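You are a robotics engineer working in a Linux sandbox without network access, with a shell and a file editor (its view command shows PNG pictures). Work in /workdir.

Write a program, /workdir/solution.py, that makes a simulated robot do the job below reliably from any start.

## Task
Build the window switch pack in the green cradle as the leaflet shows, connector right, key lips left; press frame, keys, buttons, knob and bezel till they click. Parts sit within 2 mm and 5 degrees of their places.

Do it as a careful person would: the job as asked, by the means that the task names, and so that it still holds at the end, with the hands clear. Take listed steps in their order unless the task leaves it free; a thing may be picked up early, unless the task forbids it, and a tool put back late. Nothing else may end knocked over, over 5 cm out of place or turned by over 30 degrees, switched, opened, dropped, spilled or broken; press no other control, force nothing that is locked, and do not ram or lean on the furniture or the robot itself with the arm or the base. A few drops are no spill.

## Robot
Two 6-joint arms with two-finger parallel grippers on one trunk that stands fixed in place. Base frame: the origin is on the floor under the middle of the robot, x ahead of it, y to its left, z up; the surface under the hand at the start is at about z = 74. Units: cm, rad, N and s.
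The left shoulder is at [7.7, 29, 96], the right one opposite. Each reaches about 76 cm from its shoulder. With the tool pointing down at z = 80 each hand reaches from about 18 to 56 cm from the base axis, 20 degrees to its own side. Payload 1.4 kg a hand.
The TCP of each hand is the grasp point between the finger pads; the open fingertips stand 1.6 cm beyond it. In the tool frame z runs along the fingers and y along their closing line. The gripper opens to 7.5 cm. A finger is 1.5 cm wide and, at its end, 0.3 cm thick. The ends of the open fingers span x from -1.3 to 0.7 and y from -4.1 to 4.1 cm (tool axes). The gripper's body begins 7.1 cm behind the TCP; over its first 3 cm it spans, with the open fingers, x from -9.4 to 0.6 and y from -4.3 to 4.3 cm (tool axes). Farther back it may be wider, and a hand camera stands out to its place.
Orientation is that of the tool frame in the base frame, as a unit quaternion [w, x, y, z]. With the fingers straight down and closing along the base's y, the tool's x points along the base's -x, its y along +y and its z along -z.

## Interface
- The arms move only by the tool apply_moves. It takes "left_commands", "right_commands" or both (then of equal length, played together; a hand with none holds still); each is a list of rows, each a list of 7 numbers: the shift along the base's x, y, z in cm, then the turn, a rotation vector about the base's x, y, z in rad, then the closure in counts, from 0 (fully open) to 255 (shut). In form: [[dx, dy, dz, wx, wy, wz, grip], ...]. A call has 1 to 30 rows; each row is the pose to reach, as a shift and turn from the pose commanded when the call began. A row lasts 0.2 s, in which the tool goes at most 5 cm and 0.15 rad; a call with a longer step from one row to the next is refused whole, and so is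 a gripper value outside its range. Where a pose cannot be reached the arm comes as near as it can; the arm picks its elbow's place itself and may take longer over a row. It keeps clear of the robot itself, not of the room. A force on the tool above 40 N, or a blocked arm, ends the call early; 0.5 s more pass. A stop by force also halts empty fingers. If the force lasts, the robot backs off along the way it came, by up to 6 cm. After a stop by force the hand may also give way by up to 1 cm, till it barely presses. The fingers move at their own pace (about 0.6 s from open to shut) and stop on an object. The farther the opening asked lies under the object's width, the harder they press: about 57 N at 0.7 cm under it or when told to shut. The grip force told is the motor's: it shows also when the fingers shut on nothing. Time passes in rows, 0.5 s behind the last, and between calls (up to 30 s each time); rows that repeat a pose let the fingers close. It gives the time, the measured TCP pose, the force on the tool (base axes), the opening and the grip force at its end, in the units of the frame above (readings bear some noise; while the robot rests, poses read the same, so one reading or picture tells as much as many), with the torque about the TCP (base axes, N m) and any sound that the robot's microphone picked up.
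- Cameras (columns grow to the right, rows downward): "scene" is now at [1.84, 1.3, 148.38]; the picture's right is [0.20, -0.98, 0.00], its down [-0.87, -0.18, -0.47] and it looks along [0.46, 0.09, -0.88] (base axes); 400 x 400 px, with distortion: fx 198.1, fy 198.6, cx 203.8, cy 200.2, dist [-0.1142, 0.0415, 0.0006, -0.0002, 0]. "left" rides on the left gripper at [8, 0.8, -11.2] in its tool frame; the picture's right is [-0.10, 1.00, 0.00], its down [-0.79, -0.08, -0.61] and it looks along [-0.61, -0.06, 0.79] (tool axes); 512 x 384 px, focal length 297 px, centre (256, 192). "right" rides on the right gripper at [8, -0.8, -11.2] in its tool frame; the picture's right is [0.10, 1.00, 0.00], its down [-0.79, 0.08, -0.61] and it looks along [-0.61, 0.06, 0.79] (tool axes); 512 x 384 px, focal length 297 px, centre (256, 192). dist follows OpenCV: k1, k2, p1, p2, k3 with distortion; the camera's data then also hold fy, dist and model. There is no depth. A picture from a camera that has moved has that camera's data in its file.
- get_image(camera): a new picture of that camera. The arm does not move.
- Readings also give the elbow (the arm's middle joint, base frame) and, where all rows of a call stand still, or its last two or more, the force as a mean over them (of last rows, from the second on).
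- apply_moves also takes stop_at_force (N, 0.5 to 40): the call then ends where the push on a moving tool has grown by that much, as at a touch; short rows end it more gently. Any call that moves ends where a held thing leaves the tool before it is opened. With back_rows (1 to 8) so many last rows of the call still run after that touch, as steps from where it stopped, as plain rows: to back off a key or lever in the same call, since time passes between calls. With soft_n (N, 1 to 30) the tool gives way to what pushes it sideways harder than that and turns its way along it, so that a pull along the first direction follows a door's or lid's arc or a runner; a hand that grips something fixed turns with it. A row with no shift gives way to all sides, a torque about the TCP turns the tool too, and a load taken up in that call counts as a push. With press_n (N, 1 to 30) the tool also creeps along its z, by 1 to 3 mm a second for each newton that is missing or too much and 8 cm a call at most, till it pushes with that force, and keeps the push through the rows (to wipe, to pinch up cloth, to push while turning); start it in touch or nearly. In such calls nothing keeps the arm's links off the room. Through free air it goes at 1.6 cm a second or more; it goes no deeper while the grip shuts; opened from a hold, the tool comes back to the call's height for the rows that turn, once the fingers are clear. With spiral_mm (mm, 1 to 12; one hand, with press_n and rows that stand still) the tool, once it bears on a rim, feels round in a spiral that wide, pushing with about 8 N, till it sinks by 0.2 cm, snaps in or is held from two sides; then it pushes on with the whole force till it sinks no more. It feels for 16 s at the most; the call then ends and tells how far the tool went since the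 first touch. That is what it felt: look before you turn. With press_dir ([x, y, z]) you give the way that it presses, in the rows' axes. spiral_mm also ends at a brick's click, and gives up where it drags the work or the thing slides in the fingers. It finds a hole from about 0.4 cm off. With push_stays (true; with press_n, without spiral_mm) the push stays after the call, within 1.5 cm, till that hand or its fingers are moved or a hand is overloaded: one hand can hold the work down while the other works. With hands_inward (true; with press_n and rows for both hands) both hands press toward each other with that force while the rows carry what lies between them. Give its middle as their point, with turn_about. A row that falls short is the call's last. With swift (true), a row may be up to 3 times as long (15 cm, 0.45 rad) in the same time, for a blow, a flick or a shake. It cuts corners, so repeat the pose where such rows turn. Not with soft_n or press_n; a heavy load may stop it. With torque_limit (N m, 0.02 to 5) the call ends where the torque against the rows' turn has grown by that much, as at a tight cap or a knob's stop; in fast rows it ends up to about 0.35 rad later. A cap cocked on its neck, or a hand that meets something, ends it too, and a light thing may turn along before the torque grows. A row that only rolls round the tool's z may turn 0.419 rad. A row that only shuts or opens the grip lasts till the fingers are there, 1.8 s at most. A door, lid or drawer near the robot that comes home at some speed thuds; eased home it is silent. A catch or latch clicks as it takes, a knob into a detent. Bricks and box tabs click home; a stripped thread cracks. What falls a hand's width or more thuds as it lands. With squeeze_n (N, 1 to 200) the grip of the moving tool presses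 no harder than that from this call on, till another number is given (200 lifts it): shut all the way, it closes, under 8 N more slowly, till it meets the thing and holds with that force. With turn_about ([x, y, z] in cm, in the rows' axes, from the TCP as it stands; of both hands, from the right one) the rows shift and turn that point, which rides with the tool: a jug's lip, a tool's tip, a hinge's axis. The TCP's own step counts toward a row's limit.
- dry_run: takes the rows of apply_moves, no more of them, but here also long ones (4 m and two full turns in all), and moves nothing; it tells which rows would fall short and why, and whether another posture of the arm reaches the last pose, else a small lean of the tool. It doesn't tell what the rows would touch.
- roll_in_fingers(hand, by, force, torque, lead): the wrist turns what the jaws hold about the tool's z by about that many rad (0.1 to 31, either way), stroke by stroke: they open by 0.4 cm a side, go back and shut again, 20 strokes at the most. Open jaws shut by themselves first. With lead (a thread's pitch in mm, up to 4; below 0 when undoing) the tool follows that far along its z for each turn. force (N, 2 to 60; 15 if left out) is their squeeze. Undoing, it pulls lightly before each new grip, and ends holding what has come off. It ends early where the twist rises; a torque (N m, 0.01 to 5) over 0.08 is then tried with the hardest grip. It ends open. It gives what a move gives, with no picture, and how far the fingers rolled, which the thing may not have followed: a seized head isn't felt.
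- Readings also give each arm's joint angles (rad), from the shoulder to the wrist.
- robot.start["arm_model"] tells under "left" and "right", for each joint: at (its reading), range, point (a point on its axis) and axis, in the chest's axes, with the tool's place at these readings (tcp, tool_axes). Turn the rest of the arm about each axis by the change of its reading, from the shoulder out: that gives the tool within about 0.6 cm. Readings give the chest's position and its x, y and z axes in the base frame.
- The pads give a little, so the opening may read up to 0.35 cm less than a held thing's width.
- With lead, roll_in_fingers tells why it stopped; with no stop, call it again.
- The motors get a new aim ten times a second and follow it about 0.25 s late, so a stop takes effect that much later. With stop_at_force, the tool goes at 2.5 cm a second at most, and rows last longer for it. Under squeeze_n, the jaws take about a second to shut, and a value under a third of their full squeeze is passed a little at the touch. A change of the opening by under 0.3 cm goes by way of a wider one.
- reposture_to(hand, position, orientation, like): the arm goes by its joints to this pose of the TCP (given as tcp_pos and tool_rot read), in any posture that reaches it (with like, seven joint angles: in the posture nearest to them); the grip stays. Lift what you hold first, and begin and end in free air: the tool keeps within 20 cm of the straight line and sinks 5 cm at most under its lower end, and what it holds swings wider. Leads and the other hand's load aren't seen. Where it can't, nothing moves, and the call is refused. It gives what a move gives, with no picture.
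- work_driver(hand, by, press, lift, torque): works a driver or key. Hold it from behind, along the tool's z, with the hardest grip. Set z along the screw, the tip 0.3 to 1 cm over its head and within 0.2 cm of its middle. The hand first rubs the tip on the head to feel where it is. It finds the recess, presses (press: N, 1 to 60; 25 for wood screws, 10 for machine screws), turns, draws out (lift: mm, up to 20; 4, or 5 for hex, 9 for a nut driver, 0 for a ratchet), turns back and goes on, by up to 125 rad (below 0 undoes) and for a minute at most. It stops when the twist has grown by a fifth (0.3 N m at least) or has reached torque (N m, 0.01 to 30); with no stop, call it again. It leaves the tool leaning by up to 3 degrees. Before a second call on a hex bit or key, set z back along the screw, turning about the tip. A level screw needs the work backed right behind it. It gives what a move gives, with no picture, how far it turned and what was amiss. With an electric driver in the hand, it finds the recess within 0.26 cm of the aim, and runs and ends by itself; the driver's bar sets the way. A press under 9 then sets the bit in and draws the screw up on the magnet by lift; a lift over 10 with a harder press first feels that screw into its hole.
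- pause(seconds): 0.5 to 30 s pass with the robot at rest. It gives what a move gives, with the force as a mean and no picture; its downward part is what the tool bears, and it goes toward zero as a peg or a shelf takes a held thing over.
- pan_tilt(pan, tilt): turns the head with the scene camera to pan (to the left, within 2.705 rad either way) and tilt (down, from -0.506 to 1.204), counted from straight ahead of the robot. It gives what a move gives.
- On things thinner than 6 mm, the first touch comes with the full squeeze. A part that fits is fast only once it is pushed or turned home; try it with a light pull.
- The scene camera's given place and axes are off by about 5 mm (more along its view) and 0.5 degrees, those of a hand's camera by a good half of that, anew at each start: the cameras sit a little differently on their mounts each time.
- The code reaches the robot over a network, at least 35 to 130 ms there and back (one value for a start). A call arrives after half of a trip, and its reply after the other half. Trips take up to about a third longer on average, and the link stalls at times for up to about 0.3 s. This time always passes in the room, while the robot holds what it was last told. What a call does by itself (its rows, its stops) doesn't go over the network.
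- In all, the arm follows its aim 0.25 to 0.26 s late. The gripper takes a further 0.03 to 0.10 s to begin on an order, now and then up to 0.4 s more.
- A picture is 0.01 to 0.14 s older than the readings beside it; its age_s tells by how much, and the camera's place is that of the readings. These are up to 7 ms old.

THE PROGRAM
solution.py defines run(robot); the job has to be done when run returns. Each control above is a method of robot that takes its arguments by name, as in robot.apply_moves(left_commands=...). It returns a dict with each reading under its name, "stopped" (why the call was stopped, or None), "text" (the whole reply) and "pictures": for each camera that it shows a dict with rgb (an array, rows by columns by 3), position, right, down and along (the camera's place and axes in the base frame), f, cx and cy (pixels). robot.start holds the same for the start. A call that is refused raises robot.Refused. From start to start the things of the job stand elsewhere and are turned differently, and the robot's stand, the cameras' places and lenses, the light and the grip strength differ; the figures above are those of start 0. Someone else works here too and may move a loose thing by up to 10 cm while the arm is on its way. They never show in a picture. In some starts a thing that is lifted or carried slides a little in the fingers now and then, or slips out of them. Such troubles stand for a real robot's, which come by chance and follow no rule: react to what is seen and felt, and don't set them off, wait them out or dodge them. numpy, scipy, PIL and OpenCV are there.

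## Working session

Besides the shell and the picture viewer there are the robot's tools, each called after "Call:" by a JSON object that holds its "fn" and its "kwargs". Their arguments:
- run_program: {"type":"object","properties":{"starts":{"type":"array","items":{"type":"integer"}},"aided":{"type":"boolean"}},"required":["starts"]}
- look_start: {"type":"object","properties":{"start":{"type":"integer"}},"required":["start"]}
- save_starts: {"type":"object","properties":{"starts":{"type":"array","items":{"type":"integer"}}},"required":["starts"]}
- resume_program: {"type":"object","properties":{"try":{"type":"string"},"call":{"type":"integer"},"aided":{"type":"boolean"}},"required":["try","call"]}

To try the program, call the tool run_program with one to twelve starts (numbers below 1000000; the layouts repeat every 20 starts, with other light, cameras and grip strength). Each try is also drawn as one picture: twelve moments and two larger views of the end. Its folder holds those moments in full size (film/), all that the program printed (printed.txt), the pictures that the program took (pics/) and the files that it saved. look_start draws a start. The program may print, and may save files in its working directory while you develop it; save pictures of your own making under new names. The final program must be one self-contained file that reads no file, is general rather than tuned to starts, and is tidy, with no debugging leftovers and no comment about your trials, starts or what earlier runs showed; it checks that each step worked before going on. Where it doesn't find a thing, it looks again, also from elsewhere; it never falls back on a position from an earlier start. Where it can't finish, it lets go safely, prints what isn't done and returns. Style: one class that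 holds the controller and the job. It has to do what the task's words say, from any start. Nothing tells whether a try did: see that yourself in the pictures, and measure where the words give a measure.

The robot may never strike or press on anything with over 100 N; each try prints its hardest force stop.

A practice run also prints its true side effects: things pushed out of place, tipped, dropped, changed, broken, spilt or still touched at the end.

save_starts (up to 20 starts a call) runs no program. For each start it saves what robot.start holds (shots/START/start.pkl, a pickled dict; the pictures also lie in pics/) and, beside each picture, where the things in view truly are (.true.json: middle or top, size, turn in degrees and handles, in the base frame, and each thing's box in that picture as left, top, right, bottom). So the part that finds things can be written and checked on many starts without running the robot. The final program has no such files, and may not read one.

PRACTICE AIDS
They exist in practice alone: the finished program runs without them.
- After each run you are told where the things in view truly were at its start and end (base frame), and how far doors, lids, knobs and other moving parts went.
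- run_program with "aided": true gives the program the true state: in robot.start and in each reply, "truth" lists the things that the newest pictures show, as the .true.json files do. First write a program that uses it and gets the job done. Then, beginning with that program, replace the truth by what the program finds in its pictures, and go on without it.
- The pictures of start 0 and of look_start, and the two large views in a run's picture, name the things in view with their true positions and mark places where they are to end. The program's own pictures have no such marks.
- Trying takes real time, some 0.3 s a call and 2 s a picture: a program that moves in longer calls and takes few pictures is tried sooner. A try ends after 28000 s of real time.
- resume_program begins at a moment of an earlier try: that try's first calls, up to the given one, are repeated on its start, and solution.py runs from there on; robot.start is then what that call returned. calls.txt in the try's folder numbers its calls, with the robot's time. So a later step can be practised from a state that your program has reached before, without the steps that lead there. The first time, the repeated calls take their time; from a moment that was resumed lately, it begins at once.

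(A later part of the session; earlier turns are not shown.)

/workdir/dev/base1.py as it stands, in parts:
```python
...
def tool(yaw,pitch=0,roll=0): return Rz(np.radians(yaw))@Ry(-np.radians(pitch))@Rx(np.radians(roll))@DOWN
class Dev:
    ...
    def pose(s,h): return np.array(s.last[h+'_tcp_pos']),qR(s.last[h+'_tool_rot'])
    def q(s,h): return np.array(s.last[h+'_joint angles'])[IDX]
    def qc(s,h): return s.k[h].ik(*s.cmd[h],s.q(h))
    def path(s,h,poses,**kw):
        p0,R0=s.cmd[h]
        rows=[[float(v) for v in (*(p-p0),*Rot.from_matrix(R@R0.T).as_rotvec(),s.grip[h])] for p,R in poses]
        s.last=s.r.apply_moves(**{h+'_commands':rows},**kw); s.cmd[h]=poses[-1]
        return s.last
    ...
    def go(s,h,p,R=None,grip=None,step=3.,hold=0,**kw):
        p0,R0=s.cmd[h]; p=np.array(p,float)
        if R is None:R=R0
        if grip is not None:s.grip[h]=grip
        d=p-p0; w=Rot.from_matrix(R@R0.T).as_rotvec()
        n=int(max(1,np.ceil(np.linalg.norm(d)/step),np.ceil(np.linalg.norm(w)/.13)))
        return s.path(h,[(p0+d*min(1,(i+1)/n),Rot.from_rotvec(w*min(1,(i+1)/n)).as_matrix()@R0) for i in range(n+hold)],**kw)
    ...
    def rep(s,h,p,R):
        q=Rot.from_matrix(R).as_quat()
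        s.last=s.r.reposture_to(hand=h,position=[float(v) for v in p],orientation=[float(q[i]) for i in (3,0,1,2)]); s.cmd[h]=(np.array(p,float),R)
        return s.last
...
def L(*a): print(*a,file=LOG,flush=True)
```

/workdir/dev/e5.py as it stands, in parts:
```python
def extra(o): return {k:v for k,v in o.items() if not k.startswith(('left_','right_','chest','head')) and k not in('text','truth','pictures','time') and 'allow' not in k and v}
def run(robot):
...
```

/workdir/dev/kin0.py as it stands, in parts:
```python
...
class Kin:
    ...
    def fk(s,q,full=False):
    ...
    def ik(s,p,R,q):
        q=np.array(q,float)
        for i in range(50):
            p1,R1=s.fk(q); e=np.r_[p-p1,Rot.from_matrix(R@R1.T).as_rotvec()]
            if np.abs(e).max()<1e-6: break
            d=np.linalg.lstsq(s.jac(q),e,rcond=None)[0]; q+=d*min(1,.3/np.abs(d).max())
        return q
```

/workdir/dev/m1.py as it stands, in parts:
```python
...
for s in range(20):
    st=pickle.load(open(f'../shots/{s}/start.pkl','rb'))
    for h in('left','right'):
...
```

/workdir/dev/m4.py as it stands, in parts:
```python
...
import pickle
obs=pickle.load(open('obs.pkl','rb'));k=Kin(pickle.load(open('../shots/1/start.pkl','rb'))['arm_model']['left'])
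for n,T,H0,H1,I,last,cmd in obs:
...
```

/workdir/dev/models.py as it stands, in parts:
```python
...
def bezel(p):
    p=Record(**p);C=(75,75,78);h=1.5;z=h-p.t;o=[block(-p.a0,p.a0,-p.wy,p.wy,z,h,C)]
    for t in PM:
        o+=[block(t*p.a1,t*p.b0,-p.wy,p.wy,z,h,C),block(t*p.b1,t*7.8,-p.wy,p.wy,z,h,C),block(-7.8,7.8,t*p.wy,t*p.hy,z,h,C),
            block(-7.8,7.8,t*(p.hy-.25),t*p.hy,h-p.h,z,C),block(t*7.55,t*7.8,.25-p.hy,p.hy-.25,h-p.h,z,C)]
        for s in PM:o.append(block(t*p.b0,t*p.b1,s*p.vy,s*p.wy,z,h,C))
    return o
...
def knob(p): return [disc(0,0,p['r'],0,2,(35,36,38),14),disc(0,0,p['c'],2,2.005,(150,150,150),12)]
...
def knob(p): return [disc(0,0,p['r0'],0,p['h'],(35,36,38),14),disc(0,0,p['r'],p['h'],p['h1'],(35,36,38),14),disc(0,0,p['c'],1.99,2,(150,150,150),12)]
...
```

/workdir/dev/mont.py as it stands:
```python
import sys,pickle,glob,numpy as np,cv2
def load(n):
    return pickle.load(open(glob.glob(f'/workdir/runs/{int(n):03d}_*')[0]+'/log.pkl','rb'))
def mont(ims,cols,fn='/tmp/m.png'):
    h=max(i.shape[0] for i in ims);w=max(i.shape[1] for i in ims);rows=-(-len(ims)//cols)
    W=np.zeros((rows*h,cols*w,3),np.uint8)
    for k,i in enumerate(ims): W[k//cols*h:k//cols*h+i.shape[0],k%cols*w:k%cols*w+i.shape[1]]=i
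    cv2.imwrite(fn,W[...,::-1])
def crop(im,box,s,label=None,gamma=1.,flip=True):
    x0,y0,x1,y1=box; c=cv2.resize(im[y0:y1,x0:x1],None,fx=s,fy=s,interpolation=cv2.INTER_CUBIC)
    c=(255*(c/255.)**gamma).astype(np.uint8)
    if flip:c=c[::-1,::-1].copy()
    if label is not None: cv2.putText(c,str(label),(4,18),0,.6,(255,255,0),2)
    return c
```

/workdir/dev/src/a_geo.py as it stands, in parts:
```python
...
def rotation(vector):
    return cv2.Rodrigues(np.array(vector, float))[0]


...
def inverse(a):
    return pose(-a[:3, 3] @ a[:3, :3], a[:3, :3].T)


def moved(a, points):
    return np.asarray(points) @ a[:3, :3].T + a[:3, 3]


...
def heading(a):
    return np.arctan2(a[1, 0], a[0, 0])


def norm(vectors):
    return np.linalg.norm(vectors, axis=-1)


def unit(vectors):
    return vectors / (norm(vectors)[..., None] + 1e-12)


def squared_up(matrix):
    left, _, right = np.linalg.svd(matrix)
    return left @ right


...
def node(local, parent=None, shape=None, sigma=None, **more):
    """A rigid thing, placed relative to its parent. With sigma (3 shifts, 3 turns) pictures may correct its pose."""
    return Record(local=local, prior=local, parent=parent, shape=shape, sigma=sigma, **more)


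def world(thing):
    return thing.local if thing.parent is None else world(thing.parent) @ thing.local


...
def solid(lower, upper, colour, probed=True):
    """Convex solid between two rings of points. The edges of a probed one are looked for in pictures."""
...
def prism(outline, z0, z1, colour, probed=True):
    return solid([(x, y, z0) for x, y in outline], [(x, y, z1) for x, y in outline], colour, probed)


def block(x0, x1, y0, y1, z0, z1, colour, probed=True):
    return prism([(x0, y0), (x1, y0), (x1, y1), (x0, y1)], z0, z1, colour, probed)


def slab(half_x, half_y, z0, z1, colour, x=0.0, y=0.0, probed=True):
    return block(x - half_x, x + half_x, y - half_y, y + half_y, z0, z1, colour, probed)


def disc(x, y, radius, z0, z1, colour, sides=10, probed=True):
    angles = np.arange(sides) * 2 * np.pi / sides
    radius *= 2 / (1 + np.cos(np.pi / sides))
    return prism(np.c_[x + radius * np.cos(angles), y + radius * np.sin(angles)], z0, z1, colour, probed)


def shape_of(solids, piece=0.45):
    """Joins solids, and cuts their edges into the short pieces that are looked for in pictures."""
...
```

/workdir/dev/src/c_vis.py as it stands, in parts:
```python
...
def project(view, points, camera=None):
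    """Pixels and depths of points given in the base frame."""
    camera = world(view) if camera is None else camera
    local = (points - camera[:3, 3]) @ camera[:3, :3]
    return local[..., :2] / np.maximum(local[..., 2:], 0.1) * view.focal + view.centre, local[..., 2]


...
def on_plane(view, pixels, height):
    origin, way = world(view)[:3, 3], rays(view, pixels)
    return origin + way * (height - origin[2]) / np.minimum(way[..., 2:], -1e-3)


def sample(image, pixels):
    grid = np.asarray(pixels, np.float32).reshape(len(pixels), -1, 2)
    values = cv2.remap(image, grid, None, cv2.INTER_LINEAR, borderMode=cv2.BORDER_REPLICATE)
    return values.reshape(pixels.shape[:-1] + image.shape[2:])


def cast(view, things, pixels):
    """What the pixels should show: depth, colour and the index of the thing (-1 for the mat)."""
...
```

Call:
{"fn": "run_program", "kwargs": {"starts": [7], "aided": true}}

```text
start 7: the program ran to its end; ended at 198 s after 77 calls; force stops 0; side effects: none; picture: runs/008_start7/film.png
truly, at the start (base frame, cm): dark grey housing middle [64.5, 9.3, 74.9], turned 86.0 degrees; green circuit board middle [56.0, 11.3, 75.4], turned -90.0 degrees; silicone key pad middle [49.2, 10.9, 75.5], turned -96.0 degrees; orange pusher middle [43.5, -24.6, 75.0], turned 47.0 degrees; orange pusher middle [45.0, 1.0, 75.0], turned 149.0 degrees; orange pusher middle [55.1, 20.6, 75.0], turned -96.0 degrees; white guide frame middle [37.7, 10.5, 75.7], turned -93.0 degrees; silver window key middle [59.9, -24.8, 74.9], turned -108.0 degrees; silver window key middle [57.7, -30.7, 74.9], turned -131.0 degrees; black window key middle [49.2, -24.0, 74.9], turned -97.0 degrees; red push button middle [67.6, -6.5, 74.7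], turned -76.0 degrees; blue push button middle [36.4, 0.7, 74.7], turned -82.0 degrees; green push button middle [31.5, 13.0, 74.7], turned -40.0 degrees; black mirror knob middle [36.8, -22.5, 75.0], turned -77.0 degrees; grey trim bezel middle [65.8, -19.6, 74.7], turned 90.0 degrees; grey tray middle [51.8, 37.5, 75.1], turned -90.0 degrees
truly, at the end (base frame, cm): dark grey housing middle [64.5, 9.3, 74.9], turned 86.0 degrees; green circuit board middle [56.0, 11.3, 75.4], turned -90.0 degrees; silicone key pad middle [49.2, 11.0, 75.5], turned -96.0 degrees; orange pusher middle [43.5, -24.6, 75.0], turned 47.0 degrees; orange pusher middle [45.0, 1.0, 75.0], turned 149.0 degrees; white guide frame middle [37.7, 10.5, 75.7], turned -93.0 degrees; silver window key middle [59.9, -24.8, 74.9], turned -108.0 degrees; silver window key middle [57.7, -30.7, 74.9], turned -131.0 degrees; black window key middle [49.2, -24.0, 74.9], turned -97.0 degrees; black window key middle [58.9, -38.3, 74.9], turned -74.0 degrees; red push button middle [67.6, -6.5, 74.7], turned -76.0 degrees; blue push button middle [36.4, 0.7, 74.7], turned -82.0 degrees; green push button middle [31.5, 13.0, 74.7], turned -40.0 degrees; black mirror knob middle [36.8, -22.5, 75.0], turned -77.0 degrees; grey trim bezel middle [65.8, -19.6, 74.7], turned 90.0 degrees; grey tray middle [51.8, 37.5, 75.1], turned -90.0 degrees
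```

```bash
cd /workdir/dev; cat ../runs/008*/log.txt
```

```text
[ 0.     0.014  0.015 -0.029  0.    -0.   ]
B1 mean [-4.89 -0.33 -6.4 ] sd [1.33 1.28 1.64] q [ 5.8  9.5  7.7 -0.2  1.   3.1] [3.1 6.4 8.7 5.8 3.2 2.4] dt 2.0 creep [ 0.   0.  -0.1]
B2 mean [-1.85 -0.3  -2.37] sd [0.67 0.72 1.36] q [ 2.2  3.7  2.4  0.2 -0.2  2.4] [1.1 3.2 6.2 3.8 1.6 1.1] dt 2.6 creep [-0.2  0.  -0.2]
C1 mean [-2.34  1.02 -1.88] sd [1.63 0.81 3.01] q [ 1.3 -0.7  8.6 -0.7  2.3  2. ] [2.1 8.8 6.8 4.4 1.3 3.5] dt 3.6 creep [0.1 0.  0.1]
C2 mean [-1.66  0.81 -1.79] sd [1.24 0.85 1.61] q [0.7 2.7 1.7 3.5 1.2 0.4] [2.1 6.8 9.3 5.5 1.3 2.2] dt 4.8 creep [0.  0.1 0. ]
C3 mean [-0.8   0.96  0.01] sd [1.1  1.07 1.84] q [-0.1 -3.2  5.8 -0.8  2.2  0.2] [2.  1.9 5.4 3.7 1.5 1.9] dt 5.2 creep [-0.4  0.2  0. ]
A0 mean [-1.68  0.98 -1.87] sd [1.01 1.75 1.1 ] q [ 0.3  1.3  4.9  0.7  0.6 -1.3] [2.9 3.4 7.4 3.5 1.7 3.2] dt 1.3 creep [0.  0.1 0.1]
A1 mean [-0.35  0.72  1.08] sd [1.97 1.82 3.33] q [-0.7 -1.4 -2.1  6.4  0.3 -1.1] [3.9 6.9 6.6 4.6 2.8 5. ] dt 1.4 creep [ 0.1 -0.1  0.2]
above 185.7 qerr [ -1. -16.   1.  12.  -7. -11.] perr [0.   0.   0.58] F [-0.7, -0.1, 1.5] [0.02, 0.06, -0.05] 
75.5{} 186.8 qerr [ -1. -22.  -3.  11.  -7. -11.] perr [ 0.33 -0.07  0.87] F [-0.9, 0.0, 1.7] [-0.04, 0.09, 0.02] 
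74.5{} 188.0 qerr [  1. -27.  -8.  21.  -7. -11.] perr [ 0.37 -0.15  1.13] F [-1.1, 1.1, 5.3] [0.0, 0.03, -0.08] 
73.5{} 189.2 qerr [  1. -53. -12.  52.  -7. -11.] perr [ 0.36 -0.17  2.08] F [-2.6, 0.3, 9.9] [0.0, 0.12, -0.04] 
72.5{} 190.4 qerr [  1. -79. -14.  80.  -7. -11.] perr [ 0.35 -0.17  3.03] F [-5.1, 1.9, 16.5] [0.03, 0.14, -0.06] 
71.5{} 191.5 qerr [   1. -105.  -15.  107.   -7.  -11.] perr [ 0.35 -0.17  3.95] F [-8.4, 2.3, 24.2] [0.0, 0.11, -0.05] 
70.5{} 192.7 qerr [   1. -127.  -25.  146.   -5.  -11.] perr [ 0.39 -0.16  4.86] F [-10.5, 2.7, 30.8] [0.02, 0.15, -0.08] 
69.5{} 193.9 qerr [   1. -143.  -27.  178.   -5.  -11.] perr [ 0.19 -0.09  5.48] F [-12.0, 2.6, 35.7] [0.03, 0.1, -0.04] 
 195.8 qerr [ -1.  16.  11. -15.  -7.  -9.] perr [-0.27  0.02 -0.86] F [-0.4, 0.2, -2.2] [-0.03, -0.06, 0.0] 
{'left hand out of reach, approached as far as the arm can': "row 6 (row 6: the arm can't take that pose from this posture; short by 0.5 cm and 0.0 rad)"}
```

```bash
cd /workdir/dev; cat > e6.py <<'EOF'
def run(robot):
    d=Dev(robot);L(time.time())
    d.go('right',[28,-35,100],tool(0))
    h='left';k=d.k[h];d.grip[h]=200
    p0=np.array([47,6,82.]);R0=tool(-45,15)
    d.rep(h,p0+[0,0,8],R0); d.go(h,p0,hold=2)
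    q0=d.qc(h); s=np.array([1,1,1,-1,1,1])
    F=np.array([7,28,11,11,11,11])*1e-3
    def do(tag,qs,q):
        d.path(h,[k.fk(x) for x in qs]);L(tag,((d.q(h)-q)*1000).round(),((d.pose(h)[0]-k.fk(q)[0])*10).round(1))
    ramp=lambda q,n:[q,q-s*(F+.02),q-s*(F+.02),q-s*.02]+[q+s*(F-.02*a) for a in np.linspace(1,0,n)]+[q+s*F]
    if robot.start['left_tcp_pos'][1]>30:
        for i in range(6): do('same',ramp(q0,5),q0)
        for i in range(8): q=k.ik(p0+[.04*i,0,0],R0,q0); do('x%d'%i,ramp(q,5),q)
        for i in range(6): q=k.ik(p0+[0,0,-.04*i],R0,q0); do('slow%d'%i,ramp(q,14),q)
    else:
        do('init',ramp(q0,5),q0)
        for i in range(1,16): q=q0+s*.002*i; do('step%d'%i,[q+s*F],q)
        for j in (1,4):
            for i in range(7): q=q+np.eye(6)[j]*s*.003; do('j%d'%j,[q+s*F]*2,q)
    L(time.time())
EOF
cat kin0.py base1.py e6.py > ../solution.py
```

```text
(no output)
```

Call:
{"fn": "run_program", "kwargs": {"starts": [7,1], "aided": true}}

```text
start 7: the program ran to its end; ended at 67 s after 23 calls; force stops 0; side effects: none; picture: runs/009_start7/film.png
truly, at the start (base frame, cm): dark grey housing middle [64.5, 9.3, 74.9], turned 86.0 degrees; green circuit board middle [56.0, 11.3, 75.4], turned -90.0 degrees; silicone key pad middle [49.2, 10.9, 75.5], turned -96.0 degrees; orange pusher middle [43.5, -24.6, 75.0], turned 47.0 degrees; orange pusher middle [45.0, 1.0, 75.0], turned 149.0 degrees; orange pusher middle [55.1, 20.6, 75.0], turned -96.0 degrees; white guide frame middle [37.7, 10.5, 75.7], turned -93.0 degrees; silver window key middle [59.9, -24.8, 74.9], turned -108.0 degrees; silver window key middle [57.7, -30.7, 74.9], turned -131.0 degrees; black window key middle [49.2, -24.0, 74.9], turned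 -97.0 degrees; red push button middle [67.6, -6.5, 74.7], turned -76.0 degrees; blue push button middle [36.4, 0.7, 74.7], turned -82.0 degrees; green push button middle [31.5, 13.0, 74.7], turned -40.0 degrees; black mirror knob middle [36.8, -22.5, 75.0], turned -77.0 degrees; grey trim bezel middle [65.8, -19.6, 74.7], turned 90.0 degrees; grey tray middle [51.8, 37.5, 75.1], turned -90.0 degrees
truly, at the end (base frame, cm): dark grey housing middle [64.5, 9.3, 74.9], turned 86.0 degrees; green circuit board middle [56.0, 11.3, 75.4], turned -90.0 degrees; silicone key pad middle [49.2, 10.9, 75.5], turned -96.0 degrees; orange pusher middle [43.5, -24.6, 75.0], turned 47.0 degrees; orange pusher middle [45.0, 1.0, 75.0], turned 149.0 degrees; white guide frame middle [37.7, 10.5, 75.7], turned -93.0 degrees; silver window key middle [59.9, -24.8, 74.9], turned -108.0 degrees; silver window key middle [57.7, -30.7, 74.9], turned -131.0 degrees; black window key middle [49.2, -24.0, 74.9], turned -97.0 degrees; black window key middle [58.9, -38.3, 74.9], turned -74.0 degrees; red push button middle [67.6, -6.5, 74.7], turned -76.0 degrees; blue push button middle [36.4, 0.7, 74.7], turned -82.0 degrees; green push button middle [31.5, 13.0, 74.7], turned -40.0 degrees; black mirror knob middle [36.8, -22.5, 75.0], turned -77.0 degrees; grey trim bezel middle [65.8, -19.6, 74.7], turned 90.0 degrees; grey tray middle [51.8, 37.5, 75.1], turned -90.0 degrees

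start 1: the program ran to its end; ended at 34 s after 33 calls; force stops 0; side effects: none; picture: runs/009_start1/film.png
truly, at the start (base frame, cm): dark grey housing middle [55.8, 13.3, 74.9], turned -94.0 degrees; green circuit board middle [46.0, 11.3, 75.4], turned -90.0 degrees; silicone key pad middle [36.6, 11.3, 75.5], turned -99.0 degrees; orange pusher middle [42.8, 20.5, 75.0], turned 120.0 degrees; orange pusher middle [33.4, -21.7, 75.0], turned 154.0 degrees; orange pusher middle [35.6, -26.1, 75.0], turned 153.0 degrees; orange pusher middle [52.7, -29.1, 75.0], turned -58.0 degrees; white guide frame middle [28.1, 12.0, 75.7], turned -84.0 degrees; silver window key middle [48.3, -22.1, 74.9], turned -78.0 degrees; silver window key middle [48.8, -30.5, 74.9], turned -74.0 degrees; black window key middle [38.3, -22.3, 74.9], turned -122.0 degrees; black window key middle [37.3, -34.7, 74.9], turned -114.0 degrees; red push button middle [33.6, 1.1, 74.7], turned -158.0 degrees; blue push button middle [32.3, -30.2, 74.7], turned -154.0 degrees; green push button middle [40.5, 0.7, 74.7], turned -128.0 degrees; black mirror knob middle [27.1, -0.2, 75.0], turned 138.0 degrees
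truly, at the end (base frame, cm): dark grey housing middle [55.8, 13.3, 74.9], turned -94.0 degrees; green circuit board middle [46.0, 11.3, 75.4], turned -90.0 degrees; silicone key pad middle [36.6, 11.3, 75.5], turned -99.0 degrees; orange pusher middle [42.8, 20.5, 75.0], turned 120.0 degrees; orange pusher middle [33.4, -21.7, 75.0], turned 154.0 degrees; orange pusher middle [35.6, -26.1, 75.0], turned 153.0 degrees; orange pusher middle [52.7, -29.1, 75.0], turned -58.0 degrees; white guide frame middle [28.1, 12.0, 75.7], turned -84.0 degrees; silver window key middle [48.3, -22.1, 74.9], turned -78.0 degrees; silver window key middle [48.8, -30.5, 74.9], turned -74.0 degrees; black window key middle [38.3, -22.3, 74.9], turned -122.0 degrees; black window key middle [37.3, -34.7, 74.9], turned -114.0 degrees; red push button middle [33.6, 1.1, 74.7], turned -158.0 degrees; blue push button middle [32.3, -30.2, 74.7], turned -154.0 degrees; green push button middle [40.5, 0.7, 74.7], turned -128.0 degrees; black mirror knob middle [27.1, -0.2, 75.0], turned 138.0 degrees
```

```bash
cd /workdir/dev; cat ../runs/009*/log.txt ../runs/010*/log.txt
```

```text
1797976281.02332
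init [ 2.  3. -0.  0.  1.  2.] [-0.7 -0.3 -1.5]
step1 [ 1.  1.  7. -5. -1.  2.] [-1.1  0.2 -2. ]
step2 [ 1. -1.  7. -4.  1.  5.] [-0.9 -0.2 -1.2]
step3 [-1.  3.  5. -2. -1.  3.] [-0.9  0.8 -2.2]
step4 [ 1.  1.  3.  0. -2.  1.] [-1.   0.5 -0.9]
step5 [-0. -1. 10. -7. -4. -1.] [-1.3  0.4 -2. ]
step6 [-0. -2. 11. -9. -0.  2.] [-0.8  0.3 -1.4]
step7 [ 3.  8.  9. -8.  3. -0.] [-2.4  0.5 -6.3]
step8 [ 1.  8.  7. -6.  3. -2.] [-1.6  1.  -5. ]
step9 [ 1.  6.  5. -4.  2.  1.] [-1.1  1.1 -3.7]
step10 [ 1.  4.  5. -2.  2.  1.] [-1.3  1.2 -3. ]
step11 [-1.  2. 11. -6. -0. -1.] [-2.   1.5 -3.5]
step12 [-0.  2.  9. -5. -0.  2.] [-1.9  0.9 -3.4]
step13 [-0.  2.  7. -3. -0.  2.] [-1.6  0.8 -2.9]
step14 [-0.  1.  5. -1. -2. -0.] [-1.1  0.9 -1.7]
step15 [ 3.  5.  3. -1.  4.  3.] [-1.9  0.1 -3. ]
j1 [ 5.  2.  3. -1.  6.  5.] [-1.4 -0.1 -1.8]
j1 [ 5.  7.  3. -3.  6.  5.] [-2.1  0.1 -3.8]
j1 [ 5.  4.  3. -3.  6.  5.] [-1.8 -0.1 -2.7]
j1 [ 5.  1.  5. -3.  6.  5.] [-1.4 -0.6 -1.8]
j1 [ 5.  2.  5. -6.  6.  5.] [-1.4 -0.4 -2.5]
j1 [ 5.  9.  5. -4.  6.  5.] [-2.6  0.4 -5.9]
j1 [ 5.  6.  7. -6.  6.  5.] [-2.4  0.  -4.7]
j4 [ 5.  6.  7. -6.  3.  5.] [-2.6 -0.4 -4.8]
j4 [ 5.  8.  7. -4.  2.  5.] [-2.9 -0.6 -4.9]
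j4 [ 5.  8.  7. -4. -1.  5.] [-3.3 -1.  -5. ]
j4 [ 3. 10.  7. -4. -4.  5.] [-3.4 -0.8 -5.6]
j4 [ 5.  8.  7. -6. -2.  5.] [-3.4 -0.8 -5.6]
j4 [ 5. 10.  7. -6. -1.  5.] [-3.4 -0.7 -5.6]
j4 [ 5. 10.  7. -6.  1.  5.] [-3.4 -0.7 -5.7]
1797976305.8403137
1797976282.6069498
same [ 3. -2.  6. -1. -1.  5.] [-2.4 -1.2 -1.1]
same [ 2.  5. -1. -1. -2.  2.] [-0.6 -0.7 -1.9]
same [ 3.  7.  6. -7. -1.  5.] [-2.3 -0.4 -4.9]
same [ 7. 10. -4.  2.  3.  5.] [-2.5 -2.  -4. ]
same [ 2.  5. -2.  0. -1.  5.] [-0.8 -1.1 -1.8]
same [ 5.  3.  6. -3.  5.  5.] [-2.9 -0.2 -3.6]
x0 [5. 3. 1. 4. 5. 5.] [-2.7 -0.7 -2.1]
x1 [ 0.  8.  1.  1. -2.  4.] [-1.5 -0.  -3.6]
x2 [ 3.  8.  2. -0. -2.  6.] [-2.1 -0.5 -3.4]
x3 [ 3.  3.  4. -3. -2.  6.] [-1.8 -0.5 -2. ]
x4 [ 3. 10. -2.  2. -1.  3.] [-1.8 -0.4 -4.1]
x5 [ 2.  3. -1.  0. -2.  6.] [-1.  -0.7 -1.6]
x6 [  0.   1.  15. -10.  -1.   4.] [-2.6  0.8 -3.5]
x7 [ 1.  4.  6.  1. -6.  3.] [-2.9  0.4 -2.9]
slow0 [ -0.   0.  12. -12.  -1.   4.] [-1.3  0.5 -3.2]
slow1 [ 2.  3. 12. -6. -2.  4.] [-2.1  0.2 -3.5]
slow2 [-0.  4.  2. -2. -4. -0.] [-1.1  0.1 -2.3]
slow3 [-0.  6. -3.  3. -4. -0.] [-1.  -0.1 -2.2]
slow4 [ 2.  3. -5.  5. -2.  2.] [-1.  -1.  -0.9]
slow5 [ 3.  7. -0.  1.  1.  5.] [-1.7 -0.4 -2.5]
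1797976326.994625cat: '../runs/010*/log.txt': No such file or directory
```

```bash
cd /workdir/dev; df -h /workdir | tail -1
cd src; cat > b_shapes.py <<'EOF'

# ------------------------------------------------------------------------------------------- the parts of the job

TABLE = 74.0
PLATE = 0.7
MAT = (80, 160, 205)
BOTH = (1, -1)
CORNERS = list(itertools.product(BOTH, BOTH))
KEY_COLUMN, BUTTON_COLUMN, ROW = 2.1, 5.8, 1.2
PINS = [(4.2, 1.4), (-4.2, 1.4)]


def cradle_shape():
    def wall(x0, x1, y0, y1, cut_x, cut_y):
        foot = [(x0, y0), (x1, y0), (x1, y1), (x0, y1)]
        top = [(x0 + cut_x, y0 + cut_y), (x1, y0 + cut_y), (x1, y1), (x0 + cut_x, y1)]
        green = (55, 115, 65)
        return [prism(foot, 0, 0.45, green), solid([(*p, 0.45) for p in foot], [(*p, 0.62) for p in top], green)]

    solids = [block(-8.41, 9.24, -4.83, 4.83, -PLATE, 0, (125, 125, 125)),
              block(-3.13, 3.13, -4.58, -3.64, 0, 0.02, (210, 210, 200)), *wall(-7.5, -8.08, -3.14, 3.14, -0.12, 0)]
    for sy in BOTH:
        solids += wall(7.5, 8.08, sy * 1.27, sy * 3.14, 0.12, 0)
    for sx, sy in CORNERS:
        solids += wall(sx * 4.03, sx * 7.5, sy * 2.56, sy * 3.14, 0, sy * 0.12)
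        solids.append(disc(0.37 + sx * 7.94, sy * 4.0, 0.38, 0.06, 0.08, (185, 185, 180)))
    return shape_of(solids)


def rack_shape():
    holes = [slab(0.47, 0.47, 0.85, 0.855, (70, 70, 70), x) for x in (-6, -2, 2, 6)]
    return shape_of([slab(7.63, 1.42, 0, 0.85, (185, 187, 187))] + holes)


def housing_shape():
    grey = (60, 58, 60)
    solids = [slab(7.45, 2.5, 0, 0.42, grey), block(7.45, 8.88, -1.12, 1.12, 0, 0.84, (200, 197, 187))]
    solids += [block(sx * 7.29, sx * 7.45, -2.5, 2.5, 0.42, 1.04, grey) for sx in BOTH]
    solids += [block(sx * 1.52, sx * 7.29, sy * 2.34, sy * 2.5, 0.42, 1.04, grey) for sx, sy in CORNERS]
    return shape_of(solids + [disc(x, y, 0.15, 0.42, 1.75, grey, 6, False) for x, y in PINS])


def board_shape():
    solids = [slab(7.1, 2.2, 0, 0.16, (35, 120, 55))]
    for x, y in PINS:
        solids += [disc(x, y, 0.39, 0.16, 0.165, (205, 210, 200)), disc(x, y, 0.23, 0.16, 0.17, (30, 30, 30), 8)]
    for (sx, sy), x in itertools.product(CORNERS, (KEY_COLUMN, BUTTON_COLUMN)):
        solids.append(disc(sx * x, sy * ROW, 0.425, 0.16, 0.165, (205, 170, 60)))
    return shape_of(solids)


def pad_shape():
    beige = (215, 207, 187)
    solids = [slab(7.11, 2.22, 0, 0.25, beige)] + [disc(x, y, 0.22, 0.25, 0.255, (40, 40, 40), 8) for x, y in PINS]
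    for (sx, sy), x in itertools.product(CORNERS, (KEY_COLUMN, BUTTON_COLUMN)):
        solids.append(disc(sx * x, sy * ROW, 0.435, 0.25, 0.43, beige))
    return shape_of(solids)


def frame_shape():
    white = (225, 222, 210)
    solids = [slab(7.41, 2.52, 0.25, 0.5, white), slab(7.05, 2.15, 0, 0.25, white, probed=False)]
    solids += [disc(x, y, 0.22, 0.5, 0.505, (50, 50, 50), 8) for x, y in PINS]
    for sx, sy in CORNERS:
        post, socket = (sx * BUTTON_COLUMN, sy * ROW), (sx * KEY_COLUMN, sy * ROW)
        solids += [slab(0.545, 0.545, 0.5, 0.87, white, *post), slab(0.28, 0.28, 0.87, 1.43, white, *post),
                   slab(0.84, 0.84, 0.5, 0.76, white, *socket), slab(0.625, 0.625, 0.76, 1.27, white, *socket),
                   slab(0.465, 0.465, 1.27, 1.275, (70, 70, 65), *socket)]
    return shape_of(solids)


def bezel_shape():
    grey = (78, 78, 82)
    solids = [block(-0.6, 0.6, -2.22, 2.22, 1.15, 1.46, grey)]
    for s in BOTH:
        solids += [block(s * 3.58, s * 4.96, -2.22, 2.22, 1.15, 1.46, grey),
                   block(s * 6.63, s * 7.8, -2.22, 2.22, 1.15, 1.46, grey),
                   block(-7.8, 7.8, s * 2.22, s * 2.87, 1.15, 1.46, grey),
                   block(-7.8, 7.8, s * 2.6, s * 2.87, 0, 1.15, grey), block(s * 7.55, s * 7.8, -2.6, 2.6, 0, 1.15, grey)]
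    solids += [block(sx * 4.96, sx * 6.63, sy * 2.04, sy * 2.22, 1.15, 1.46, grey) for sx, sy in CORNERS]
    return shape_of(solids)


def pusher_shape():
    rings = [[(sx * half, sy * half, z) for sx, sy in ((1, 1), (-1, 1), (-1, -1), (1, -1))]
             for half, z in ((0.32, 0), (0.4, 0.08), (0.4, 1.92), (0.32, 2))]
    return shape_of([solid(a, b, (235, 135, 65)) for a, b in zip(rings, rings[1:])], 0.35)


def key_shape(cap, mark):
    def on_cap(outline, lift):
        return [(x, y, 1.72 - 0.09 * x + lift) for x, y in outline]

    rim, arrow = [(-1.4, -0.92), (1.08, -0.92), (1.08, 0.92), (-1.4, 0.92)], [(-0.85, 0), (-0.26, -0.36), (-0.26, 0.36)]
    return shape_of([slab(1.1, 0.95, 0, 1.5, (32, 42, 50)), solid(on_cap(rim, -0.3), on_cap(rim, 0), cap),
                     solid(on_cap(arrow, 0), on_cap(arrow, 0.005), mark)], 0.35)


def button_shape(colour):
    return shape_of([slab(0.7, 0.7, 0, 1.48, colour)], 0.35)


def knob_shape():
    black = (35, 42, 48)
    return shape_of([disc(0, 0, 0.68, 0, 1.0, black, 14), disc(0, 0, 0.74, 1.0, 1.9, black, 14),
                     disc(0, 0, 0.57, 1.98, 2.0, (165, 165, 165), 12)], 0.35)


def finger_shape(side):
    def ring(z, thickness):
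        inner, back = 0.038 * (FINGER_END - z) - 0.008, FINGER_BACK - 0.85 * (FINGER_END - z)
        return [(x, side * y, z) for x, y in ((FINGER_FRONT, inner), (FINGER_FRONT, thickness), (back, thickness), (back, inner))]

    rings = [ring(FINGER_END - up, thickness) for up, thickness in ((0, 0.263), (2.67, 0.734), (6.49, 2.32), (8.7, 2.32))]
    return shape_of([solid(a, b, (60, 62, 62), k < 2) for k, (a, b) in enumerate(zip(rings, rings[1:]))])


FINGER_END, FINGER_FRONT, FINGER_BACK = 1.5, 0.55, -0.76
FINGERS = [finger_shape(side) for side in BOTH]
PALM = shape_of([block(-9.4, 0.6, -4.3, 4.3, -9.6, -6.2, (60, 62, 62), False),
                 disc(-4.4, 0, 3, -20, -9.6, (60, 62, 62), 8, False)])
SHAPES = {
    "cradle": cradle_shape(), "rack": rack_shape(), "housing": housing_shape(), "board": board_shape(),
    "pad": pad_shape(), "frame": frame_shape(), "bezel": bezel_shape(), "pusher": pusher_shape(), "knob": knob_shape(),
    "silver key": key_shape((185, 188, 185), (25, 25, 25)), "black key": key_shape((45, 43, 42), (195, 195, 190)),
    "red button": button_shape((185, 50, 45)), "green button": button_shape((55, 145, 75)),
    "blue button": button_shape((55, 85, 175)),
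}

EOF
cat > e_kin.py <<'EOF'

# ------------------------------------------------------------------------------------------------------ kinematics

TURNING = [0, 1, 3, 4, 5, 6]
STRETCHED = np.array([0, 0, np.pi / 2, 0, np.pi / 2, 0])
STIFFNESS = np.array([8000.0, 8000, 8000, 1000, 1000, 1000])


def chain(links, joints):
    """Pose of the tool, and a point and the axis of each joint."""
    place, points, axes = np.eye(4), np.empty((6, 3)), np.empty((6, 3))
    for k, (point, axis, angle) in enumerate(zip(links.points, links.axes, joints - links.at)):
        points[k], axes[k] = moved(place, point), place[:3, :3] @ axis
        turn = rotation(axis * angle)
        place = place @ pose(point - turn @ point, turn)
    return place @ links.tool, points, axes


def jacobian(links, joints, point):
    _, points, axes = chain(links, joints)
    return np.vstack([np.cross(axes, point - points).T, axes.T])


def arm_links(model, chest):
    """The arm's description, with the lengths that its closed inverse needs."""
    links = Record(at=np.array(model["at"])[TURNING], points=np.array(model["point"])[TURNING] + chest,
                   axes=unit(np.array(model["axis"])[TURNING]), limits=np.array(model["range"])[TURNING],
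                   tool=pose(np.array(model["tcp"]) + chest, squared_up(np.array(model["tool_axes"]).T)))
    tool, points, axes = chain(links, STRETCHED)
    forearm = points[3] - points[2]
    links.base = np.array([*points[0, :2], points[1, 2]])
    links.signs = np.sign([axes[0, 2], axes[4, 2], axes[5, 0]])
    links.shoulder, links.upper = points[1, 0] - points[0, 0], points[2, 2] - points[1, 2]
    links.fore, links.crook = norm(forearm), np.arctan2(forearm[2], forearm[0])
    links.wrist = points[4, 0] - points[3, 0]
    links.pivot = moved(inverse(tool), (points[4, 0], points[3, 1], points[3, 2]))
    return links


def solve_joints(links, tools):
    """Joint angles for one tool pose or many, and how far (rad) they stay from the limits; negative if out of reach."""
    pivot = tools[..., :3, :3] @ links.pivot + tools[..., :3, 3] - links.base
    azimuth = np.arctan2(pivot[..., 1], pivot[..., 0])
    cos, sin = np.cos(azimuth)[..., None], np.sin(azimuth)[..., None]
    outward, sideways = cos * tools[..., 0, :3] + sin * tools[..., 1, :3], cos * tools[..., 1, :3] - sin * tools[..., 0, :3]
    dip = np.arctan2(-tools[..., 2, 2], outward[..., 2])
    hinge = np.sin(dip)[..., None] * outward + np.cos(dip)[..., None] * tools[..., 2, :3]
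    ahead = norm(pivot[..., :2]) - links.shoulder - links.wrist * np.cos(dip)
    above = pivot[..., 2] + links.wrist * np.sin(dip)
    stretch = (ahead ** 2 + above ** 2 - links.upper ** 2 - links.fore ** 2) / (2 * links.upper * links.fore)
    bend = np.arccos(np.clip(stretch, -1, 1))
    lean = np.arctan2(ahead, above) - np.arctan2(links.fore * np.sin(bend), links.upper + links.fore * np.cos(bend))
    joints = np.stack([links.signs[0] * azimuth, lean, bend + links.crook, dip + np.pi / 2 - lean - bend - links.crook,
                       np.pi / 2 + links.signs[1] * np.arcsin(np.clip(sideways[..., 2], -1, 1)),
                       links.signs[2] * np.arctan2(hinge[..., 1], -hinge[..., 0])], -1)
    slack = np.minimum(joints - links.limits[:, 0], links.limits[:, 1] - joints).min(-1)
    return joints, np.minimum(slack, bend - 0.2 - np.maximum(stretch - 1, 0))


def weight_torques(links, joints):
    """Rough torque (N m) that the arm's own weight puts on each joint."""
    tool, points, axes = chain(links, joints)
    torques = np.zeros(6)
    for carriers, mass, centre in ((2, 1.3, points[2]), (3, 0.9, points[3]), (4, 0.5, moved(tool, links.pivot)),
                                   (6, 0.8, moved(tool, (-4, 0, -10)))):
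        lever = centre - points[:carriers]
        torques[:carriers] += 0.0981 * mass * (axes[:carriers, 1] * lever[:, 0] - axes[:carriers, 0] * lever[:, 1])
    return torques


def tool_turn(yaw, pitch):
    """Fingers down, the camera looking along yaw, then the fingertips swung forward by pitch."""
    return rotation((0, 0, yaw)) @ rotation((0, np.pi - pitch, 0))

EOF
cat > d_find.py <<'EOF'

# ---------------------------------------------------------------------------------------------- finding the parts

def mat_coloured(image):
    red, green, blue = (image[..., k] for k in range(3))
    return (blue > 1.45 * red + 5) & (green > red + 0.45 * (blue - red)) & (green < red + 0.88 * (blue - red))


def picture_view(picture, gains=None):
    """A picture as a node at the camera's given place, with its colours scaled so that the mat looks as it should."""
    image = picture["rgb"].astype(np.float32)
    centre = np.array([picture["cx"], picture["cy"]]) - 0.5
    usable = np.zeros(image.shape[:2], np.float32)
    usable[5:-5, 5:-5] = 1
    if picture.get("dist") is not None:
        lens = np.array([[picture["f"], 0, centre[0]], [0, picture["fy"], centre[1]], [0, 0, 1]])
        ideal = np.array([[picture["f"], 0, centre[0]], [0, picture["f"], centre[1]], [0, 0, 1]])
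        image = cv2.undistort(image, lens, np.array(picture["dist"], float), None, ideal)
    small = cv2.resize(image, None, fx=0.25, fy=0.25, interpolation=cv2.INTER_AREA)
    mat = small[mat_coloured(small) & (small[..., 2] > 70)]
    if len(mat) > 150:
        low, high = np.percentile(mat[:, 2], (45, 90))
        gains = np.float32(MAT) / mat[(mat[:, 2] >= low) & (mat[:, 2] <= high)].mean(0)
        gains[0] = np.clip(np.sqrt(gains[0] * gains[1]), 0.9 * gains[1], 1.1 * gains[1])
    elif gains is None:
        gains = np.ones(3, np.float32)
    axes = squared_up(np.array([picture["right"], picture["down"], picture["along"]]).T)
    return node(pose(picture["position"], axes), image=image * gains, gains=gains, focal=picture["f"], centre=centre,
                usable=usable, hands=[])


def silhouettes(view, things, grow=0):
    mask = np.zeros(view.image.shape[:2], np.uint8)
    for thing in things:
        seen_from = inverse(world(thing)) @ world(view)
        for part in thing.shape.solids:
            pixels, depth = project(view, part.corners, seen_from)
            if depth.min() > 0.5:
                cv2.fillConvexPoly(mask, cv2.convexHull(np.round(pixels).astype(np.int32)), 1)
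    return cv2.dilate(mask, np.ones((2 * grow + 1,) * 2, np.uint8)) > 0


def tints(colours):
    """Colours in terms that shadows change little: two of hue and one of brightness."""
    red, green, blue = (np.log(colours[..., k] + 25) for k in range(3))
    return np.stack([blue - red, 1.5 * (green - (red + blue) / 2), 0.25 * (red + green + blue) - 3.6], -1).astype(np.float32)


def top_view(shape, step):
    """The tints of a shape and a strip of mat around it, from above."""
    half = np.ceil((np.maximum(shape.high, -shape.low)[:2] + 0.6) / step).astype(int)
    columns, rows = np.meshgrid(*(np.arange(-3 * n - 1, 3 * n + 2) for n in half))
    view = node(pose((0, 0, 300), (np.pi, 0, 0)), focal=900 / step, centre=np.zeros(2))
    colour = cast(view, [node(np.eye(4), shape=shape)], np.c_[columns.ravel(), -rows.ravel()])[1]
    return tints(cv2.resize(colour.reshape(*rows.shape, 3), tuple(2 * half + 1), interpolation=cv2.INTER_AREA))


def flat_candidates(view, kinds, centre, radius, hidden, most=3, step=0.5):
    """Likely places and headings of large flat things, from the picture laid flat on the table."""
    line = np.arange(-radius, radius + step, step)
    grid = np.stack([*np.meshgrid(line, line), np.zeros((len(line),) * 2)], -1)
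    source = np.dstack([tints(cv2.GaussianBlur(view.image, (0, 0), view.focal / 300)), view.usable * ~hidden])
    templates = {kind: top_view(SHAPES[kind], step) for kind in kinds}
    found = {kind: [] for kind in kinds}
    for yaw in np.radians(np.arange(0, 180, 7.5)):
        sheet = pose((*centre[:2], TABLE + 1.2), (0, 0, yaw))
        pixels, depth = project(view, moved(sheet, grid))
        flat = sample(source, pixels) * (depth > 1)[..., None]
        squares = (flat[..., :3] ** 2).sum(2) * flat[..., 3]
        flat[..., :3] *= flat[..., 3:]
        for kind, template in templates.items():
            template = (template + template[::-1, ::-1]) / 2
            rows, columns = template.shape[0] // 2, template.shape[1] // 2
            kernel = np.dstack([-2 * template, (template ** 2).sum(2) - 0.2]) / template[..., 0].size
            cost = cv2.matchTemplate(flat, kernel, cv2.TM_CCORR)
            cost += cv2.blur(squares, template.shape[1::-1])[rows:-rows, columns:-columns]
            for row, column in np.argwhere((cost == cv2.erode(cost, np.ones((9, 17)))) & (cost < -0.01)):
                found[kind].append((cost[row, column], sheet @ pose(grid[row + rows, column + columns])))
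    for kind, places in found.items():
        found[kind] = []
        for _, place in sorted(places, key=lambda entry: entry[0]):
            if len(found[kind]) < most and all(norm(place[:2, 3] - other[:2, 3]) > 3.5 for other in found[kind]):
                found[kind].append(place)
    return found

EOF
cd ..; cat > lib.py <<'EOF'
import glob,pickle,sys,time,json,os
for f in sorted(glob.glob('/workdir/dev/src/*.py')): exec(compile(open(f).read(),f,'exec'))
from mont import mont,crop
np.set_printoptions(precision=2,suppress=True,linewidth=190)
EOF
cat > t1.py <<'EOF'
from lib import *
st=pickle.load(open('../shots/0/start.pkl','rb'))
for h in('left','right'):
    L=arm_links(st['arm_model'][h],np.array([0,0,96.]));q=np.array([.4,.6,1.2,.7,1.9,-.8]);print(solve_joints(L,chain(L,q)[0]),weight_torques(L,q))
ims=[]
for s in range(20):
    st=pickle.load(open(f'../shots/{s}/start.pkl','rb'));v=picture_view(st['pictures']['scene'])
    m=mat_coloured(cv2.GaussianBlur(v.image,(0,0),1))&(v.image[...,2]>90)
    c=np.median(on_plane(v,np.argwhere(m)[:,::-1],74),0);t=time.time()
    f=flat_candidates(v,['cradle'],c,40,np.zeros(m.shape,bool),1)['cradle']
    if not f: print(s,'none');continue
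    T=f[0]
    if T[:2,1]@T[:2,3]<0:T=T@pose(turn=(0,0,np.pi))
    print(s,T[:2,3].round(),round(np.degrees(heading(T))),v.gains,end='; ')
    X,Y=np.meshgrid(np.arange(-45,50,.25),np.arange(45,-35,-.25));im=np.clip(sample(v.image,project(v,moved(T,np.stack([X,Y,X*0-1.2],-1)))[0]),0,255).astype(np.uint8)
    im[20::40,20::40]=(255,0,0);im[21::40,20::40]=(255,0,0);im[20::40,21::40]=(255,0,0);cv2.putText(im,str(s),(4,18),0,.6,(255,255,0),2);ims.append(im)
mont(ims,5);print(time.time()-t)
v=picture_view(pickle.load(open('../shots/7/start.pkl','rb'))['pictures']['scene']);print(on_plane(v,np.array([[200,281],[300,284]]),89))
EOF
python3 t1.py
```

```text
/dev/vda        252G  1.5G   80G   2% /
(array([ 0.4,  0.6,  1.2,  0.7,  1.9, -0.8]), np.float64(0.7599668572100471)) [ 0.   11.4   6.28  0.84 -0.15  0.02]
(array([ 0.4,  0.6,  1.2,  0.7,  1.9, -0.8]), np.float64(0.7599968093141154)) [ 0.   11.4   6.28  0.84 -0.15  0.02]
0 [51.  7.] -45 [1.07 1.11 1.15]; 1 [ 45. -11.] -90 [1.09 1.14 1.21]; 2 [52. 18.] -45 [1.06 1.11 1.16]; 3 [47. 11.] -45 [1.09 1.13 1.19]; 4 [54. 11.] -45 [1.12 1.16 1.22]; 5 [ 51. -30.] -90 [1.63 1.73 1.84]; 6 [46. 12.] -45 [1.08 1.12 1.15]; 7 [ 55. -10.] -90 [1.02 1.09 1.17]; 8 [49.  8.] -45 [1.2  1.24 1.27]; 9 [50.  7.] -45 [1.11 1.15 1.21]; 10 [ 45. -35.] -90 [1.15 1.2  1.29]; 11 [51.  7.] -45 [1.08 1.11 1.16]; 12 [49.  8.] -45 [1.08 1.1  1.14]; 13 [49.  7.] -45 [1.06 1.09 1.14]; 14 [47. 10.] -45 [1.14 1.16 1.21]; 15 [52. 10.] -45 [1.05 1.08 1.15]; 16 [47. 12.] -45 [1.18 1.2  1.26]; 17 [49.  9.] -45 [1.04 1.1  1.18]; 18 [46. 11.] -45 [1.13 1.17 1.24]; 19 [47. 12.] -45 [1.25 1.3  1.4 ]; 0.25748467445373535
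[[ 17.14   1.87  89.  ]
 [ 17.46 -29.14  89.  ]]
```

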